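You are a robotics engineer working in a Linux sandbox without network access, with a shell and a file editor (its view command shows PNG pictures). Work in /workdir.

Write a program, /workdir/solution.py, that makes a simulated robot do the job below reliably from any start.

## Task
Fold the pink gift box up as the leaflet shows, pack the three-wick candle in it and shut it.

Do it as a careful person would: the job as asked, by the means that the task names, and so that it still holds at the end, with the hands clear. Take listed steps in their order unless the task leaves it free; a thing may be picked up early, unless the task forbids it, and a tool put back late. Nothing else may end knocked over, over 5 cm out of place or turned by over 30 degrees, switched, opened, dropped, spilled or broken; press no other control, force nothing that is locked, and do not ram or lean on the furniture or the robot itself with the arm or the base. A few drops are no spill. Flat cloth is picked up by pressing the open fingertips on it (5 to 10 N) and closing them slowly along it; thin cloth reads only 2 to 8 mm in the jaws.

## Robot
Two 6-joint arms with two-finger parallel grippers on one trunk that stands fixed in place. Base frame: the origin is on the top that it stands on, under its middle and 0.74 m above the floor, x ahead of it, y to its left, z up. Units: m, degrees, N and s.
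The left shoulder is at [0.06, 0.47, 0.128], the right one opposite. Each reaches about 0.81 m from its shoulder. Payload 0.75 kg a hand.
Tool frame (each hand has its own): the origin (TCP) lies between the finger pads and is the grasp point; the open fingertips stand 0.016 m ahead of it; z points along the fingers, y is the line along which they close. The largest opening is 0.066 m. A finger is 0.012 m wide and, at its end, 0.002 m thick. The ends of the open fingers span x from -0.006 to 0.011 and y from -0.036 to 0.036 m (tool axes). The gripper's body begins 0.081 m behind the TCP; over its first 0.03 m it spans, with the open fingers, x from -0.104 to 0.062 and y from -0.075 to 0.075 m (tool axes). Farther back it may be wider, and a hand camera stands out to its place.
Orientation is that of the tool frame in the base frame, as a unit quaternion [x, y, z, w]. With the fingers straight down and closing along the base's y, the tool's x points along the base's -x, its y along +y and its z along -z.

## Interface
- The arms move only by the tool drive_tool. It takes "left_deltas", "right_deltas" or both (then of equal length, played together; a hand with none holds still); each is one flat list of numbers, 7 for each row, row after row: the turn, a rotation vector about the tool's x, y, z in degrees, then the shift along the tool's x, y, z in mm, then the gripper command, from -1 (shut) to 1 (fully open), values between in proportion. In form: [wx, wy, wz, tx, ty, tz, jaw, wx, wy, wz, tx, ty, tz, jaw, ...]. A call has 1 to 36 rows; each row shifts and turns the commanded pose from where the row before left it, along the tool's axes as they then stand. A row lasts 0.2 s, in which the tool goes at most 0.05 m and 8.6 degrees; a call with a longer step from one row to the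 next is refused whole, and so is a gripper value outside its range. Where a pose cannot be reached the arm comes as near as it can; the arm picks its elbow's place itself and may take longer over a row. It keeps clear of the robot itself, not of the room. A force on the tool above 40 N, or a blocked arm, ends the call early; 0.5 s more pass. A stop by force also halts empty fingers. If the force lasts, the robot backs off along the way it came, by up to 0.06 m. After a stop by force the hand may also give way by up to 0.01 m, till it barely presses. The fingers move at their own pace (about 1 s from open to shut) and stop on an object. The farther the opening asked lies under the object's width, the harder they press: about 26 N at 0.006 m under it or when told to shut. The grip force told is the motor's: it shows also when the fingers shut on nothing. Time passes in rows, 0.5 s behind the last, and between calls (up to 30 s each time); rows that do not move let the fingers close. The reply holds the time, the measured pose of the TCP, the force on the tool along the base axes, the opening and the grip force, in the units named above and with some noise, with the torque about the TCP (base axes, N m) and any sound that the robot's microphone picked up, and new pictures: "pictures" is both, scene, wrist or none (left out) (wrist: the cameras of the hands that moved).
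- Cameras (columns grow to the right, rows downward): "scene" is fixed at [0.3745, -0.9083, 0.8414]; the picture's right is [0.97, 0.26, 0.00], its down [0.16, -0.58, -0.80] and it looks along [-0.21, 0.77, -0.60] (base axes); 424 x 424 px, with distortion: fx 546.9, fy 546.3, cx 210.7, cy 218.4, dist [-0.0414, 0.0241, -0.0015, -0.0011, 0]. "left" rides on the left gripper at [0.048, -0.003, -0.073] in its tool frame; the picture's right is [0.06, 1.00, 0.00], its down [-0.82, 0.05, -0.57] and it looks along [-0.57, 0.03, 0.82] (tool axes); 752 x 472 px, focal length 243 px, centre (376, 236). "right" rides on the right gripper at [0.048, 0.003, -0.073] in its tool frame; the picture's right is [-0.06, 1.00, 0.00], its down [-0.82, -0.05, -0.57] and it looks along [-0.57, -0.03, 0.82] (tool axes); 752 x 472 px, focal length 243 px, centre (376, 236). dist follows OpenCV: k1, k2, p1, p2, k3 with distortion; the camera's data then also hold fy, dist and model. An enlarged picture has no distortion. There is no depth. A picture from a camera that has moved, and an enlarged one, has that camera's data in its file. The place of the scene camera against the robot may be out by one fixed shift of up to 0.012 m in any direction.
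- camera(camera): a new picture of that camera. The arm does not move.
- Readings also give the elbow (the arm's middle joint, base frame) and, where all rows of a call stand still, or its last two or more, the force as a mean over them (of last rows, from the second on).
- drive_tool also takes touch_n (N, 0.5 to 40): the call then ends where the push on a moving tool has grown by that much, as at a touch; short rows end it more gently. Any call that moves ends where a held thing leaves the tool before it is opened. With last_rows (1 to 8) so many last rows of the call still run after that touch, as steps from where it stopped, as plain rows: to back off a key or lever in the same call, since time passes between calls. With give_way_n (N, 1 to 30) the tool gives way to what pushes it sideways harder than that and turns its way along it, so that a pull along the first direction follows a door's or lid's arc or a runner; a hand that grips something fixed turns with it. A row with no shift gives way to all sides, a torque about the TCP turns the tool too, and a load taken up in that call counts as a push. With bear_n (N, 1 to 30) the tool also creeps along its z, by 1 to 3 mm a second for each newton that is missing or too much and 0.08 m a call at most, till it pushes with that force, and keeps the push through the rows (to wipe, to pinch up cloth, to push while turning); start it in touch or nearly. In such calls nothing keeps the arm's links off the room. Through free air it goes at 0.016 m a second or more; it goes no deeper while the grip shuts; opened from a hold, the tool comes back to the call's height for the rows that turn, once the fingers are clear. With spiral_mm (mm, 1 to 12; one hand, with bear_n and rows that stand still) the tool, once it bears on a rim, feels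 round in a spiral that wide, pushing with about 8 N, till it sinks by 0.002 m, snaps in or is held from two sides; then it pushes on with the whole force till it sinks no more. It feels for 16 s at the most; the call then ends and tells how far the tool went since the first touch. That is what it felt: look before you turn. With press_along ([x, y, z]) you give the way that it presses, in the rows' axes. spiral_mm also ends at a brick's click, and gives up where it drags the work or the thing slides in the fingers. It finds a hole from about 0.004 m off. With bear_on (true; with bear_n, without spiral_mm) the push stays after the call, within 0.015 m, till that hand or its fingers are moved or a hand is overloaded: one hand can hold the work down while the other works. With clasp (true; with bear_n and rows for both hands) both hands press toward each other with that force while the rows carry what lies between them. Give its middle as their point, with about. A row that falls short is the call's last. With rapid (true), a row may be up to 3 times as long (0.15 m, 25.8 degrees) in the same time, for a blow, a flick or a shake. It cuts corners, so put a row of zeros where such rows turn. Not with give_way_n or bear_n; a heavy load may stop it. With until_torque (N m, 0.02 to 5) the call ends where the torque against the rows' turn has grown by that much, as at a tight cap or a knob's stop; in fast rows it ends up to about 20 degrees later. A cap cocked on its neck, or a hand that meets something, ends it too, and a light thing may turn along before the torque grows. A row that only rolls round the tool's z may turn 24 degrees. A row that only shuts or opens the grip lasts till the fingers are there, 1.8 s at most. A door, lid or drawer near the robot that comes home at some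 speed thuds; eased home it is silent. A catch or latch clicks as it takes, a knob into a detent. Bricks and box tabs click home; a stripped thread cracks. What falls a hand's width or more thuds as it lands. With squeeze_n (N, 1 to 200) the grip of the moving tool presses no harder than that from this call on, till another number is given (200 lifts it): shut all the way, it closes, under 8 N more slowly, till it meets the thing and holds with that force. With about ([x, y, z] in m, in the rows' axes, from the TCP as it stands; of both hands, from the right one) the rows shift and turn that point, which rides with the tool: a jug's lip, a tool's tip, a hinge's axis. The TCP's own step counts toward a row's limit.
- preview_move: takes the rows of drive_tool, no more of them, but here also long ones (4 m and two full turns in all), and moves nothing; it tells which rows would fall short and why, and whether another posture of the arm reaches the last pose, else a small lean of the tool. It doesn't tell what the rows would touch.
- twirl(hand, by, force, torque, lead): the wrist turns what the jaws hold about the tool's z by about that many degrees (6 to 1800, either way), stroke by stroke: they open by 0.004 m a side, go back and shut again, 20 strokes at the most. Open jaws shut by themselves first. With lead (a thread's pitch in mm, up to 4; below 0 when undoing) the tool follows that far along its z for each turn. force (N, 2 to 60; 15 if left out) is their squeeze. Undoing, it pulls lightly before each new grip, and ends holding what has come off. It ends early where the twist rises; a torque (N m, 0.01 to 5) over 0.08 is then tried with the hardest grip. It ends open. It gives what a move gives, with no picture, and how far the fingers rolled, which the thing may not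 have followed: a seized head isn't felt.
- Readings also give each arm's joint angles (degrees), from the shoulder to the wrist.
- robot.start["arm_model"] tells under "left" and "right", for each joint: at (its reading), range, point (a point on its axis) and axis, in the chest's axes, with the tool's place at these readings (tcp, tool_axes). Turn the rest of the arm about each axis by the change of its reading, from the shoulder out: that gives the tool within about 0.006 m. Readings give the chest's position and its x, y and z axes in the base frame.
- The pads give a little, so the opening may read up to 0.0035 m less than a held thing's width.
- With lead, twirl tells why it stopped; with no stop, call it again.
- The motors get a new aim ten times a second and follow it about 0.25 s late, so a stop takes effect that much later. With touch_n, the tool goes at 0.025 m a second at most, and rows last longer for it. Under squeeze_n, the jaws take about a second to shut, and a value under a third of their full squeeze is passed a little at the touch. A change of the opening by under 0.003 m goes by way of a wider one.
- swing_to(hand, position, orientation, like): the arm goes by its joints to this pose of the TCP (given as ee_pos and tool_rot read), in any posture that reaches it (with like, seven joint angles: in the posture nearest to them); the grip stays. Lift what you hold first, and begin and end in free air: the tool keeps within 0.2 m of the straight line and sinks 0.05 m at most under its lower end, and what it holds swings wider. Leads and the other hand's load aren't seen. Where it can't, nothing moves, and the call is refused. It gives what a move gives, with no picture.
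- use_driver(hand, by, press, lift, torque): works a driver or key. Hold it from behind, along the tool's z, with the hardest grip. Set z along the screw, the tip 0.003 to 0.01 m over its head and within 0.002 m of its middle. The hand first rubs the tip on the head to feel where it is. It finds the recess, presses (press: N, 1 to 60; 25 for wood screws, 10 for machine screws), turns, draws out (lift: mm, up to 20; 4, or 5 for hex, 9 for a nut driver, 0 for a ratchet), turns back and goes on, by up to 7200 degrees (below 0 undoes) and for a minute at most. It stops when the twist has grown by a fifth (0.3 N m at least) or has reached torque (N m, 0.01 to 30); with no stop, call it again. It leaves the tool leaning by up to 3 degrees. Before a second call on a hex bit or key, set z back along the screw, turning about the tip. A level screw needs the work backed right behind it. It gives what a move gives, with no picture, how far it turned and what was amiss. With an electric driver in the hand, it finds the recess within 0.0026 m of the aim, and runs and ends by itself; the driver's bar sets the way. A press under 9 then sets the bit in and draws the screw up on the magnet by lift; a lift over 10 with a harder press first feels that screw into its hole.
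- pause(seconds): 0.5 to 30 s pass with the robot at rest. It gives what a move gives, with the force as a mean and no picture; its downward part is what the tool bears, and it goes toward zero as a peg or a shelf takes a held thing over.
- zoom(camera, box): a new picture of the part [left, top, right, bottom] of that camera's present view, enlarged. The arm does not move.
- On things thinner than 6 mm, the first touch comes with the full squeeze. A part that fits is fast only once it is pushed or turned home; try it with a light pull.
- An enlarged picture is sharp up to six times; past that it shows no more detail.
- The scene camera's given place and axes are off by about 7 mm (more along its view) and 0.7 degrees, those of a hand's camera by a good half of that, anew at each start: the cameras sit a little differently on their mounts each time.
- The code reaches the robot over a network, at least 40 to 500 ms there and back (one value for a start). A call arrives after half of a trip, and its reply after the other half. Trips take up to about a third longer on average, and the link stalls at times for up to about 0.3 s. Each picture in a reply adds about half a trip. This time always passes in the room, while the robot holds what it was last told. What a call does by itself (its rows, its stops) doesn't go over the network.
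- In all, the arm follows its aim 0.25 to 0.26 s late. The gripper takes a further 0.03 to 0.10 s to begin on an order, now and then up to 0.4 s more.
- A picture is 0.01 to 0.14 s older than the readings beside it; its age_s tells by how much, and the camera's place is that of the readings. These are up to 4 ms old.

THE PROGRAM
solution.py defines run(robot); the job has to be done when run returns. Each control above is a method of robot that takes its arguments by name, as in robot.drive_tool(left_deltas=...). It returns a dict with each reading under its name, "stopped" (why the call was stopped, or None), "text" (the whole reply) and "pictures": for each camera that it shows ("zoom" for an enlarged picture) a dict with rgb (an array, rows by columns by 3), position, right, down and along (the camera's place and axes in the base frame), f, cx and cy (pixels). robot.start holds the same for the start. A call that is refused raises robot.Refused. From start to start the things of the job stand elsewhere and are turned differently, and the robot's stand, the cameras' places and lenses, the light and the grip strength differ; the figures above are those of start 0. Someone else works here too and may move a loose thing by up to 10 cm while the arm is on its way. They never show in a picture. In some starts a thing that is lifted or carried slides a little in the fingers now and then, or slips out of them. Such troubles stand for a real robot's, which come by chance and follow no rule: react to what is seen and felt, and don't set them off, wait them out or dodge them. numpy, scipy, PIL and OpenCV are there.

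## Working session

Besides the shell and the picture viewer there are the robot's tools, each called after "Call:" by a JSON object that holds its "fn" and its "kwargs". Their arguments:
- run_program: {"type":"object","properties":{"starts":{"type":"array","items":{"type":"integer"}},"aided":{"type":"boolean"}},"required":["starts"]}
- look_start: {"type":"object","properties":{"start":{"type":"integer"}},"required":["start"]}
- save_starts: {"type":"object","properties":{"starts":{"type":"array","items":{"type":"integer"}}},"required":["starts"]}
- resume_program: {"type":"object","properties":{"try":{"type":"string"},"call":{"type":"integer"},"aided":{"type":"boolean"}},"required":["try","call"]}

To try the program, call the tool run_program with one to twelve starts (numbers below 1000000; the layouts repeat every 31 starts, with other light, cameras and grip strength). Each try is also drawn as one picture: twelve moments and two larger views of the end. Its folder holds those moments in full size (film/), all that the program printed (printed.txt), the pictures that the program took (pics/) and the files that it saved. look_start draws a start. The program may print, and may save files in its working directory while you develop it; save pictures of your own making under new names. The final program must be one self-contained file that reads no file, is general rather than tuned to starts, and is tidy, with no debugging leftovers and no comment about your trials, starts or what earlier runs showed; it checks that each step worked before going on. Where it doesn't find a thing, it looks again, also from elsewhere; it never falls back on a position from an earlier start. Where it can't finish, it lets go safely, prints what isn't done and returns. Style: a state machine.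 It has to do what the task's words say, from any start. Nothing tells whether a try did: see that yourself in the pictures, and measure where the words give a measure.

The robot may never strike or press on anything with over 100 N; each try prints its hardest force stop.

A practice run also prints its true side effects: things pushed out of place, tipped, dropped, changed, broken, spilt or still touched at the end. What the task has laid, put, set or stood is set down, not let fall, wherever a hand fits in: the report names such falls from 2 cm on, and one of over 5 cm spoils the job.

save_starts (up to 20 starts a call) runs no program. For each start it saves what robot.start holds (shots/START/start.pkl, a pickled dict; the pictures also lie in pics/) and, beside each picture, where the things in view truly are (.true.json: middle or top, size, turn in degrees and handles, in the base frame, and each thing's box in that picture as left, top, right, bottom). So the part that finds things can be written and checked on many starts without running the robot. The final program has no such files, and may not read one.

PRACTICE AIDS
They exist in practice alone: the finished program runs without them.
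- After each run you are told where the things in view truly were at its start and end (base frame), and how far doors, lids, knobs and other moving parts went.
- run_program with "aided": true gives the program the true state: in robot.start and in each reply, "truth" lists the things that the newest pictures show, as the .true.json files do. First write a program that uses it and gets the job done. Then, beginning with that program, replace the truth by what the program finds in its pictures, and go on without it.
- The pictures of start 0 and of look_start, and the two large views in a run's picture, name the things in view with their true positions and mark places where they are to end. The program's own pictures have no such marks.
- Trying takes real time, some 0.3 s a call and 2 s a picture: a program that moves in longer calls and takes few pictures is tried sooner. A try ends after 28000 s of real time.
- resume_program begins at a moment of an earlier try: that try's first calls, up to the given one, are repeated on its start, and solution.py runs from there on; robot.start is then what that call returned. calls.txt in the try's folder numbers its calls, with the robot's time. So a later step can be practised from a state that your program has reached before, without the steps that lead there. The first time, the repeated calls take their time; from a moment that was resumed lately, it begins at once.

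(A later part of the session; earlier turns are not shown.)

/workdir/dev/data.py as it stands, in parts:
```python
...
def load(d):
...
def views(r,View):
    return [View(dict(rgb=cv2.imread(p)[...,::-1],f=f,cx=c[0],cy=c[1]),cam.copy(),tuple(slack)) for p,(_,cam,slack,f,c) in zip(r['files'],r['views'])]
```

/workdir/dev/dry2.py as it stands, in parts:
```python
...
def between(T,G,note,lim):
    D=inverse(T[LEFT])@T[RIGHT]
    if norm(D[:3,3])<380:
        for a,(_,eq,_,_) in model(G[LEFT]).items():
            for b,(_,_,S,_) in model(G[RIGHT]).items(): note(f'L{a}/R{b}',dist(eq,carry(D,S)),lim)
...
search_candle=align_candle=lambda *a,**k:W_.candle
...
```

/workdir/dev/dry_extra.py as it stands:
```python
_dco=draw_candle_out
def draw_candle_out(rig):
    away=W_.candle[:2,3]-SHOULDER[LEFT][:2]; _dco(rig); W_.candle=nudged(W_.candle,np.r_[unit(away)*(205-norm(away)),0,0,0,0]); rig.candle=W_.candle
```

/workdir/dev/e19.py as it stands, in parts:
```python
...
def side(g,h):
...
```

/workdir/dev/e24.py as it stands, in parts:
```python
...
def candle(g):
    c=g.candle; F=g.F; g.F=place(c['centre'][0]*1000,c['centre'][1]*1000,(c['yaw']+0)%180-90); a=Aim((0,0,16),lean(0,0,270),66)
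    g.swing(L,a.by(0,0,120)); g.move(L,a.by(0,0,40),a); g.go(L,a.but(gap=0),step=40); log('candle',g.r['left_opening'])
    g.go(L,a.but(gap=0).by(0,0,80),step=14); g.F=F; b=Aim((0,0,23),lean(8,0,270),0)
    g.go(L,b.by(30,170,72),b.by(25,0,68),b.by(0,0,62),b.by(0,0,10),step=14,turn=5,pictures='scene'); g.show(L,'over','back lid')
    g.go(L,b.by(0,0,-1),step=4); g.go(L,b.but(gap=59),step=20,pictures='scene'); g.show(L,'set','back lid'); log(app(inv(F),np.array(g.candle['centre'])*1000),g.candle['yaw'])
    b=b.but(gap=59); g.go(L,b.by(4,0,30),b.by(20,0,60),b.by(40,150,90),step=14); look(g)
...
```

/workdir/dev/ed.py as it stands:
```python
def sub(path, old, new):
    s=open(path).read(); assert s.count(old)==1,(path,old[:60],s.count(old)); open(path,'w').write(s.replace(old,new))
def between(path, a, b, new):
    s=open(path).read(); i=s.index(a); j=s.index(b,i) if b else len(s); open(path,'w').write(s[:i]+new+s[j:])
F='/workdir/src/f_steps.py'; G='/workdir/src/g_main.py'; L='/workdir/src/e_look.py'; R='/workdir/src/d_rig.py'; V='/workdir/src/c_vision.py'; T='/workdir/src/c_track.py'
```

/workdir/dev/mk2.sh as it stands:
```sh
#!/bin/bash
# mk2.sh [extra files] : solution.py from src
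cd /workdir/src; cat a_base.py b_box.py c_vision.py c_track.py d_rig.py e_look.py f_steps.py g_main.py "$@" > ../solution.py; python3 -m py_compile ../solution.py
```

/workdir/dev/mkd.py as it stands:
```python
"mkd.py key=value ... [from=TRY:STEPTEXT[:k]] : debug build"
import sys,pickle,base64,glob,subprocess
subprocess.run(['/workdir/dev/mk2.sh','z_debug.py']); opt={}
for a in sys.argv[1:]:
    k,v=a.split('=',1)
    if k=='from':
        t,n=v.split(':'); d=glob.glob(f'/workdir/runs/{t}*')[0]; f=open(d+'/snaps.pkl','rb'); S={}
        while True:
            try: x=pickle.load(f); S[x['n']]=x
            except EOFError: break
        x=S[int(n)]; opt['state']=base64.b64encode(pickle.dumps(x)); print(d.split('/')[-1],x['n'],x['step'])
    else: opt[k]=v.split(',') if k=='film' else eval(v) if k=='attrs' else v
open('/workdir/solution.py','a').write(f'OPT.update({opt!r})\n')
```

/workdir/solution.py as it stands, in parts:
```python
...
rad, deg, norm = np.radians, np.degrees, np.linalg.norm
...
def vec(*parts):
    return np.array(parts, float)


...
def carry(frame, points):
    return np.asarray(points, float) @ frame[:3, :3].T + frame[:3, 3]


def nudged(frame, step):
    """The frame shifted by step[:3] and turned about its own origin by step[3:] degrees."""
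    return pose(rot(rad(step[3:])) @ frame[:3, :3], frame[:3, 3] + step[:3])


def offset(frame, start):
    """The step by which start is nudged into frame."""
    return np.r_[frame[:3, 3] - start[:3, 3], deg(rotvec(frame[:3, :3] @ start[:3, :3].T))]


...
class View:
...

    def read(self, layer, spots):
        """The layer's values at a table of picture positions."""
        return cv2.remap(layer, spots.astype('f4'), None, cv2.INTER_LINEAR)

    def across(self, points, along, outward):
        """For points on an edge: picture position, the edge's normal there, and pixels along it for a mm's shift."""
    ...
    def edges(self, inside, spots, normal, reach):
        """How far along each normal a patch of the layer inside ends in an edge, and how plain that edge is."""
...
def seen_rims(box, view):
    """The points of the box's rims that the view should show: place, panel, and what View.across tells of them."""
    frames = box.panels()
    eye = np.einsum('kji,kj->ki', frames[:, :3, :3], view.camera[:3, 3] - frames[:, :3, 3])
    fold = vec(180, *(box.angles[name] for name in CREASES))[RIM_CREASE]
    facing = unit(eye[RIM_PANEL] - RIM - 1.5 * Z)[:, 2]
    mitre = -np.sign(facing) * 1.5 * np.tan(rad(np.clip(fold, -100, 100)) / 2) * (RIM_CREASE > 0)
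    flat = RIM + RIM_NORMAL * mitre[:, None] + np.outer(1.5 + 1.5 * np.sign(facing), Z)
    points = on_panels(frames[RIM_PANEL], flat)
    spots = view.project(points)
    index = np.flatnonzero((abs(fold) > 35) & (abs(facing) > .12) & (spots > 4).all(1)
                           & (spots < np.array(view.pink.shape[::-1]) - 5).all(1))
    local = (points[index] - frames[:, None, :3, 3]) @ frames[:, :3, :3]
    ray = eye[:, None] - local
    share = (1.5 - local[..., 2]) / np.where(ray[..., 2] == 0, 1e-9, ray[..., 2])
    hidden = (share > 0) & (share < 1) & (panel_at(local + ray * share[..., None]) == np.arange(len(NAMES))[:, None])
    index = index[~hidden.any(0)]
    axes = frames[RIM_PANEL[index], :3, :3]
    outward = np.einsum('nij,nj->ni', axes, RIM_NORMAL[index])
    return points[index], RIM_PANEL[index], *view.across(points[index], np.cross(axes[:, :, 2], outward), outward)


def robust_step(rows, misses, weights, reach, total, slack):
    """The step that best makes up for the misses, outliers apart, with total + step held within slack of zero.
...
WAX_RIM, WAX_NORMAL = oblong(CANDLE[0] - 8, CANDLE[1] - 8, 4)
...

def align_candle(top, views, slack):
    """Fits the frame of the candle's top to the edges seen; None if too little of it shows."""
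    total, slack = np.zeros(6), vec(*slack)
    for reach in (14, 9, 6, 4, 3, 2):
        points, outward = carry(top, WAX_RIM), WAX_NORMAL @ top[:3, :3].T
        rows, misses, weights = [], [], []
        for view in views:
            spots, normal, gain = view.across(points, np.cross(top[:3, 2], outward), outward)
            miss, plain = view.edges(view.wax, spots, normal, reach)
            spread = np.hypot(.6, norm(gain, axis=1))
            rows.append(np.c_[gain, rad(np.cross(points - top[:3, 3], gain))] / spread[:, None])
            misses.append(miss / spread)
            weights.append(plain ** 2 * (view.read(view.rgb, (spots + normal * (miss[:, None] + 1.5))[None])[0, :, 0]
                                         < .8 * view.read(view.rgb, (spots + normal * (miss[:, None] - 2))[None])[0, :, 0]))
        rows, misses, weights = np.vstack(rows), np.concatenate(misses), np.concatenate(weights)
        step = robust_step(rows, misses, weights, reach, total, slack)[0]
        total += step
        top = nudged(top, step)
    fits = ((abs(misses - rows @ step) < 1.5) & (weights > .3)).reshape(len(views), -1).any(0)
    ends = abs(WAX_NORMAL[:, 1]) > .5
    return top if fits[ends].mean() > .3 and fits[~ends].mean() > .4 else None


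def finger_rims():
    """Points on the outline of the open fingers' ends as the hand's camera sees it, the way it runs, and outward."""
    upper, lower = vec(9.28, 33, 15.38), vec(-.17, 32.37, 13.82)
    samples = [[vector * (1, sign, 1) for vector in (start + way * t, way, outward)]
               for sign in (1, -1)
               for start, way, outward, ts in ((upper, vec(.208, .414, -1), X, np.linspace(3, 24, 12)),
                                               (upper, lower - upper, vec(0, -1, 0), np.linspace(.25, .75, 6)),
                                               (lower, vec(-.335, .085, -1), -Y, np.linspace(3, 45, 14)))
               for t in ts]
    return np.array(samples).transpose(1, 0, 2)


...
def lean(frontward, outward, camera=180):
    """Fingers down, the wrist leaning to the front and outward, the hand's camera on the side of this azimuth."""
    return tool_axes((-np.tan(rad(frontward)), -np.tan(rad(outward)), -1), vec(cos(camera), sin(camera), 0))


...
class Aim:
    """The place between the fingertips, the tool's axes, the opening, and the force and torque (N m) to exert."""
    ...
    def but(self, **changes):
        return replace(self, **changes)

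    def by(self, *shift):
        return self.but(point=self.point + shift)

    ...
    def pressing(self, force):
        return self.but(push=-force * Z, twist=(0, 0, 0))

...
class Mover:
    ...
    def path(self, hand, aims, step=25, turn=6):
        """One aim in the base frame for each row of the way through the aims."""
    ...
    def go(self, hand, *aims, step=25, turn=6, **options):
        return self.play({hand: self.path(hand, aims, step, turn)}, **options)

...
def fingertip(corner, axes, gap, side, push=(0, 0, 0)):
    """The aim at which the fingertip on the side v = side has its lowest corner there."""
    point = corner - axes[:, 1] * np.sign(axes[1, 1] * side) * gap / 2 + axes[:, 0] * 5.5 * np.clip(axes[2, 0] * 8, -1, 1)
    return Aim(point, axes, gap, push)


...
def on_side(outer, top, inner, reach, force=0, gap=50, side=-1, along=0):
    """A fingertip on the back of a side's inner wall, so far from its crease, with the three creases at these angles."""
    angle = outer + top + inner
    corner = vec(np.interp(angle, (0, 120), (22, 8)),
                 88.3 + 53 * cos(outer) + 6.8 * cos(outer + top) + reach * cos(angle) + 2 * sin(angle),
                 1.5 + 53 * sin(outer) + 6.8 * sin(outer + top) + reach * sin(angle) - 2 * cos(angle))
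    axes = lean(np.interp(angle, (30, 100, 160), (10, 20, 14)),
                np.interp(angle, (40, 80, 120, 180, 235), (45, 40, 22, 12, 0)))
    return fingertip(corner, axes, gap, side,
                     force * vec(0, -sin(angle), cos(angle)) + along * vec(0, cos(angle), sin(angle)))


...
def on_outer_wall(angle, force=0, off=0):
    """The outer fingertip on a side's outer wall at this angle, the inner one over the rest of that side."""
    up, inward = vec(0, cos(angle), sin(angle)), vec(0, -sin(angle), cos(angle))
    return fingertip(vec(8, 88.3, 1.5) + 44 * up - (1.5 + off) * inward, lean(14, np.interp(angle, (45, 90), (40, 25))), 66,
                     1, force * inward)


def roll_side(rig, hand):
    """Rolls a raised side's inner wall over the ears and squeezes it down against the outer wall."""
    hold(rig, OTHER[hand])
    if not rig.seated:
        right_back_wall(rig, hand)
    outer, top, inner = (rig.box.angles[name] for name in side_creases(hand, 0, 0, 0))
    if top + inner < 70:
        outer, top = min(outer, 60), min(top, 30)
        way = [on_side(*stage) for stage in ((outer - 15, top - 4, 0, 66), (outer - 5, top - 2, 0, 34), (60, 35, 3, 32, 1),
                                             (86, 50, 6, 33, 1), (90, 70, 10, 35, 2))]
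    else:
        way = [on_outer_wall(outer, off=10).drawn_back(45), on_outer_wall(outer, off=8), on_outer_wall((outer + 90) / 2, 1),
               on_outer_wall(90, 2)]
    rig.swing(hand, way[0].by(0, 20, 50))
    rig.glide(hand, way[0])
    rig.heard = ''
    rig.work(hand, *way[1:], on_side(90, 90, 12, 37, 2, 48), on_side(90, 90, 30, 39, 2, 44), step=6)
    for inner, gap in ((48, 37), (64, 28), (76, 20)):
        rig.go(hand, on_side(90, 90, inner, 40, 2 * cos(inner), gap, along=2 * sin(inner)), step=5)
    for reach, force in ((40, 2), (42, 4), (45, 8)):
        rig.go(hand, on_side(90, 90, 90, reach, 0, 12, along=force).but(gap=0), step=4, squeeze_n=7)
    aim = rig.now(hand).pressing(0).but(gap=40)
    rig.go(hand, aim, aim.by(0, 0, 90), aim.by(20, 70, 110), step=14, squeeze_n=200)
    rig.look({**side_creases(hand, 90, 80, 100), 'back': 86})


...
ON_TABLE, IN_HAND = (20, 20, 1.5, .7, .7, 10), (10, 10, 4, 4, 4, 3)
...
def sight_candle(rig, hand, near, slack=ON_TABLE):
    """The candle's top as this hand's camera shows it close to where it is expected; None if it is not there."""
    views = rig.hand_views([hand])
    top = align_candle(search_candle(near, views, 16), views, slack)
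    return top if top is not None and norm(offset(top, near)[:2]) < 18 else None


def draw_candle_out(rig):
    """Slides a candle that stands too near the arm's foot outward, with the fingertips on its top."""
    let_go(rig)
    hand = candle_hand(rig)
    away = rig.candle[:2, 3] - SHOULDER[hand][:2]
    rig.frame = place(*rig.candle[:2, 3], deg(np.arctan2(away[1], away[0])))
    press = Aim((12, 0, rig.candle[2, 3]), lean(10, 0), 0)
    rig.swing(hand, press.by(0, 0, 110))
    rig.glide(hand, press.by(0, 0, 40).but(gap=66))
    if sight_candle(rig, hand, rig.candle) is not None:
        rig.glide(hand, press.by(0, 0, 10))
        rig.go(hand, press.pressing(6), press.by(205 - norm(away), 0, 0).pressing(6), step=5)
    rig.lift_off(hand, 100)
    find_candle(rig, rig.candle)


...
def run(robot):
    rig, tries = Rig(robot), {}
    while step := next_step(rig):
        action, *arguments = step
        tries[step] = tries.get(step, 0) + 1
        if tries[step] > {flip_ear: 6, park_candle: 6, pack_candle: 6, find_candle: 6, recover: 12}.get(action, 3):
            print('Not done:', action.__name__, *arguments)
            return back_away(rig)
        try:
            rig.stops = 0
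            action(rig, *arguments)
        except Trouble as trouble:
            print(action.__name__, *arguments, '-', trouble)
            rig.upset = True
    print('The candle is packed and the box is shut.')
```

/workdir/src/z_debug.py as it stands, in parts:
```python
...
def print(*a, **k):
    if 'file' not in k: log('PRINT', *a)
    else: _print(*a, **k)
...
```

View /workdir/pics/m1.png

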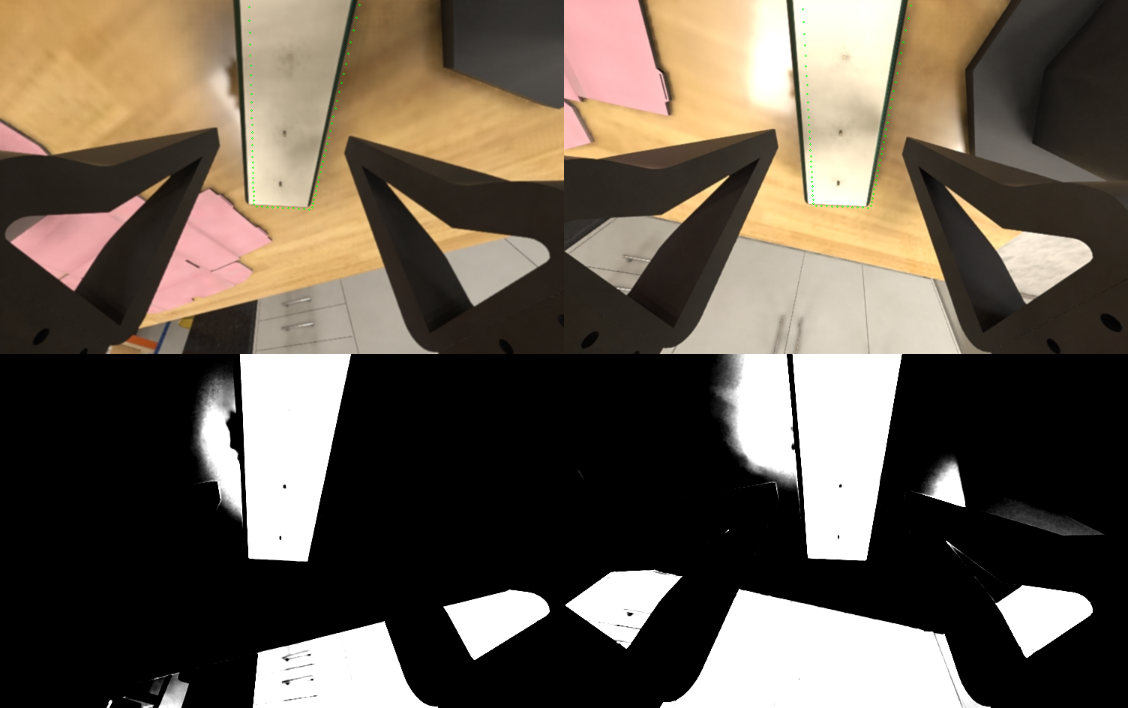

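```bash
cd /workdir; cat > /tmp/e.py <<'E'
exec(open('/workdir/dev/ed.py').read())
between(V,"def align_candle","def finger_rims",'''def align_candle(top, views, slack):
    """Fits the frame of the candle's top to the edges seen; None if too little of it shows."""
    total, slack = np.zeros(6), vec(*slack)
    for reach in (22, 14, 9, 6, 4, 3, 2):
        points, outward = carry(top, WAX_RIM), WAX_NORMAL @ top[:3, :3].T
        rows, misses, weights, shown = [], [], [], []
        for view in views:
            spots, normal, gain = view.across(points, np.cross(top[:3, 2], outward), outward)
            miss, plain = view.edges(view.wax, spots, normal, reach)
            inside, outside = view.read(view.rgb[..., 0], spots + normal * (miss[:, None] + [[[-2]], [[1.5]]]))
            spread = np.hypot(.6, norm(gain, axis=1))
            rows.append(np.c_[gain, rad(np.cross(points - top[:3, 3], gain))] / spread[:, None])
            misses.append(miss / spread)
            weights.append(plain ** 2 * (outside < .8 * inside))
            shown.append(view.shows(spots))
        rows, misses, weights = np.vstack(rows), np.concatenate(misses), np.concatenate(weights)
        step = robust_step(rows, misses, weights, reach, total, slack)[0]
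        total += step
        top = nudged(top, step)
    fits = ((abs(misses - rows @ step) < 1.5) & (weights > .3)).reshape(len(views), -1).any(0)
    ends, sides = abs(WAX_NORMAL[:, 1]) > .5, [(WAX_NORMAL[:, 0] * sign > .5) & np.any(shown, 0) for sign in (1, -1)]
    return top if fits[ends].sum() > 6 and all(fits[side].sum() > max(6, .35 * side.sum()) for side in sides) else None


''')
sub(V,'''    def read(self, layer, spots):''','''    def shows(self, spots):
        return ((spots > 4) & (spots < np.array(self.pink.shape[::-1]) - 5)).all(-1)

    def read(self, layer, spots):''')
sub(V,'''(abs(facing) > .12) & (spots > 4).all(1)
                           & (spots < np.array(view.pink.shape[::-1]) - 5).all(1))''','''(abs(facing) > .12) & view.shows(spots))''')
sub(F,'''    top = align_candle(search_candle(near, views, 16), views, slack)
    return top if top is not None and norm(offset(top, near)[:2]) < 18 else None
''','''    top = align_candle(near, views, slack)
    if top is None:
        top = align_candle(search_candle(near, views, 16), views, slack)
    return top if top is not None and norm(offset(top, near)[:2]) < 18 else None
''')
sub(F,"press.pressing(6), press.by(205 - norm(away), 0, 0).pressing(6), step=5)","press.pressing(11), press.by(208 - norm(away), 0, 0).pressing(11), step=5)")
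sub(F,"press = Aim((12, 0, rig.candle[2, 3]), lean(10, 0), 0)","press = Aim((12, 0, rig.candle[2, 3] - 1), lean(10, 0), 0)")
sub(F,"np.interp(angle, (0, 120), (22, 8)),","np.interp(angle, (0, 120, 200, 270), (22, 17, 16, 8)),")
sub(F,"np.interp(angle, (30, 100, 160), (10, 20, 14)),","np.interp(angle, (30, 80, 190, 250), (12, 26, 25, 19)),")
sub(F,"fingertip(vec(8, 88.3, 1.5) + 44 * up - (1.5 + off) * inward, lean(14, np.interp(angle, (45, 90), (40, 25))), 66,\n                     1, force * inward)",
 "fingertip(vec(16, 88.3, 1.5) + 44 * up - (1.5 + off) * inward, lean(25, np.interp(angle, (45, 90), (40, 25))),\n                     66, 1, force * inward)")
sub(F,'''    for reach, force in ((40, 2), (42, 4), (45, 8)):
        rig.go(hand, on_side(90, 90, 90, reach, 0, 12, along=force).but(gap=0), step=4, squeeze_n=7)
''','''    for gap in (10, 0):
        rig.go(hand, on_side(90, 90, 90, 40, 0, 10, along=2).but(gap=gap), step=5)
''')
sub(F,"aim.by(20, 70, 110), step=14, squeeze_n=200)","aim.by(20, 70, 110), step=14)")
sub(G,"flip_ear: 6, park_candle: 6,","flip_ear: 6, draw_candle_out: 5, park_candle: 6,")
E
python3 /tmp/e.py; dev/mk2.sh; cat > dev/t2.py <<'E'
import sys,glob; sys.path.insert(0,'/workdir/dev'); import data
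exec(open('/workdir/solution.py').read().split('# ==DEBUG==')[0])
for d in sorted(glob.glob('/workdir/runs/06[57]_*')):
  o=[]
  for r in data.load(d):
    if r['kind']=='candle':
        t=align_candle(r['frame'],data.views(r,View),ON_TABLE)
        if t is None: o.append(f"{r['n']}:{'none' if r['found'] is None else 'LOST'}")
        elif r['found'] is None: o.append(f"{r['n']}:new{(t[:2,3]-np.array(r['tcandle']['centre'][:2])*1000).round()}")
        else: o.append('%.0f'%norm(offset(t,r['found'])[:3]))
  print(d[-11:],*o)
E
python3 dev/t2.py; python3 dev/dry2.py 29 | grep -E "side|calls"
```

```text
/065_start0 3 6 3 2 6 2 6 6
065_start11 3 6 3 3 6 5
065_start13 3 9 4
065_start29 4 6 4
/065_start7 7 37:none 6 6 7
/065_start8 4 5 2 2 6 2 6 2 6 2 6 2 6 2 2 6 2 6 2 6 2 6 2
067_start11 0 0 0 0
067_start13 0 0 40:none 0 0 0 0
067_start17 0 0 0 0
067_start29 0 0 0 0
/067_start6 0 0 0 0 0 0 0 0 0 0
/067_start9 0 0 0 0 0 0 62:none 0 0 72:none 0 0 0 0
#150 move raise_side:1195>right_back_wall:1167 r:elbow=-150
#165 move roll_side:1232>right_back_wall:1167 r:elbow=-150
#174 move roll_side:1246 r:rail/right inner=5
#175 move roll_side:1246 r:rail/right inner=2
#176 move roll_side:1248 r:rail/right inner=-0
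#177 move roll_side:1248 r:rail/right inner=-0
#207 move roll_side:1246 l:rail/left inner=5
#208 move roll_side:1246 l:rail/left inner=2
#209 move roll_side:1248 l:rail/left inner=-0
#210 move roll_side:1248 l:rail/left inner=-0
calls 273 time 809
```

```bash
cd /workdir; cat > dev/t2.py <<'E'
import sys,glob; sys.path.insert(0,'/workdir/dev'); import data
src=open('/workdir/solution.py').read().split('# ==DEBUG==')[0].replace("    return top if fits[ends]","    print(offset(top,prev).round(1),fits[ends].sum(),[(fits[s].sum(),s.sum()) for s in sides],np.round(weights[ends],1),np.round((misses)[ends],1))\n    return top if fits[ends]")
exec(src)
for d in ('067_start13','067_start9'):
  for r in data.load('/workdir/runs/'+d):
    if r['kind']=='candle':
        if r['found'] is None:
            align_candle(r['frame'],data.views(r,View),ON_TABLE); align_candle(prev,data.views(r,View),ON_TABLE)
        else: prev=r['found']
E
python3 dev/t2.py | cut -c1-330 | head -12
```

```text
[-0.1  0.2  0.2 -0.1 -0.1  0. ] 4 [(np.int64(28), np.int64(28)), (np.int64(27), np.int64(27))] [0. 0. 0. 0. 0. 0. 0. 0. 0. 0. 0. 1. 1. 1. 1. 0. 0. 0. 0. 0. 0. 0.] [-0.4 -0.4 -0.4 -0.4 -0.4 -0.4 -0.4 -0.4 -0.4 -0.4 -0.4 -0.1  0.  -0.
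 -0.  -0.  -0.2 -0.  -0.1 -0.2 -0.1 -0.2]
[-0.   0.2  0.2 -0.  -0.1  0. ] 4 [(np.int64(28), np.int64(28)), (np.int64(27), np.int64(27))] [0. 0. 0. 0. 0. 0. 0. 0. 0. 0. 0. 1. 1. 1. 1. 0. 0. 0. 0. 0. 0. 0.] [-0.4 -0.4 -0.4 -0.4 -0.4 -0.4 -0.4 -0.4 -0.4 -0.4 -0.4 -0.1  0.   0.
 -0.  -0.  -0.2 -0.  -0.1 -0.2 -0.1 -0.2]
[-21.7  -7.3  -0.1   0.1  -0.3   0.1] 1 [(np.int64(22), np.int64(22)), (np.int64(23), np.int64(23))] [0. 0. 0. 0. 0. 1. 0. 0. 0. 0. 0. 0. 0. 0. 0. 0. 0. 0. 0. 0. 0. 0.] [-1.  -0.9 -0.9 -1.1  0.6 -0.1 -1.1 -1.1 -1.1 -0.9 -0.9 -0.3 -0.3 -0.3
 -0.3 -0.3 -0.3 -0.3 -0.3 -0.3 -0.3 -0.3]
[ 0.1 -0.2  0.   0.1 -0.2  0.1] 0 [(np.int64(28), np.int64(28)), (np.int64(28), np.int64(28))] [0. 0. 0. 0. 0. 0. 0. 0. 0. 0. 0. 0. 0. 0. 0. 0. 0. 0. 0. 0. 0. 0.] [-0.3  0.5 -0.5 -0.3  0.5 -0.4 -0.3 -0.4 -0.5 -0.3 -0.3 -0.4 -0.4 -0.4
 -0.4 -0.4 -0.4 -0.4 -0.4 -0.4 -0.4 -0.4]
[-0.9 -0.3 -0.3  0.1 -0.3 -0. ] 1 [(np.int64(27), np.int64(27)), (np.int64(28), np.int64(28))] [0. 0. 0. 0. 0. 0. 0. 0. 0. 0. 1. 0. 0. 0. 0. 0. 0. 0. 0. 0. 0. 0.] [ 0.   0.2  0.1  0.   0.2  0.1  0.   0.2  0.2  0.  -0.  -0.4 -0.4 -0.4
 -0.4 -0.4 -0.4 -0.4 -0.4 -0.4 -0.4 -0.4]
[-0.7 -0.3 -0.2  0.  -0.1 -0. ] 1 [(np.int64(27), np.int64(27)), (np.int64(28), np.int64(28))] [0. 0. 0. 0. 0. 0. 0. 0. 0. 0. 1. 0. 0. 0. 0. 0. 0. 0. 0. 0. 0. 0.] [ 0.   0.2  0.1  0.   0.2  0.1  0.   0.2  0.2  0.  -0.  -0.4 -0.4 -0.4
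 -0.4 -0.4 -0.4 -0.4 -0.4 -0.4 -0.4 -0.4]
```

```bash
cd /workdir; sed -i 's/inside, outside = view.read(view.rgb\[..., 0\]/inside, outside = view.read(view.rgb[..., 2]/' src/c_vision.py; dev/mk2.sh; python3 dev/t2.py | cut -c1-100 | grep int64; python3 dev/mkd.py truth=1
```

```text
[-0.1  0.3  0.2 -0.1 -0.1  0. ] 11 [(np.int64(28), np.int64(28)), (np.int64(27), np.int64(27))] [0. 
[-0.1  0.3  0.2 -0.1 -0.   0. ] 11 [(np.int64(28), np.int64(28)), (np.int64(27), np.int64(27))] [0. 
[-0.6 -0.4  0.   0.1 -0.3  0.1] 11 [(np.int64(27), np.int64(27)), (np.int64(28), np.int64(28))] [1. 
[-0.4 -0.3 -0.   0.1 -0.2  0.1] 11 [(np.int64(27), np.int64(27)), (np.int64(28), np.int64(28))] [1. 
[-0.8 -0.3 -0.2  0.1 -0.3 -0. ] 11 [(np.int64(27), np.int64(27)), (np.int64(28), np.int64(28))] [0.9
[-0.6 -0.2 -0.2  0.  -0.1 -0. ] 11 [(np.int64(27), np.int64(27)), (np.int64(28), np.int64(28))] [0.9
```

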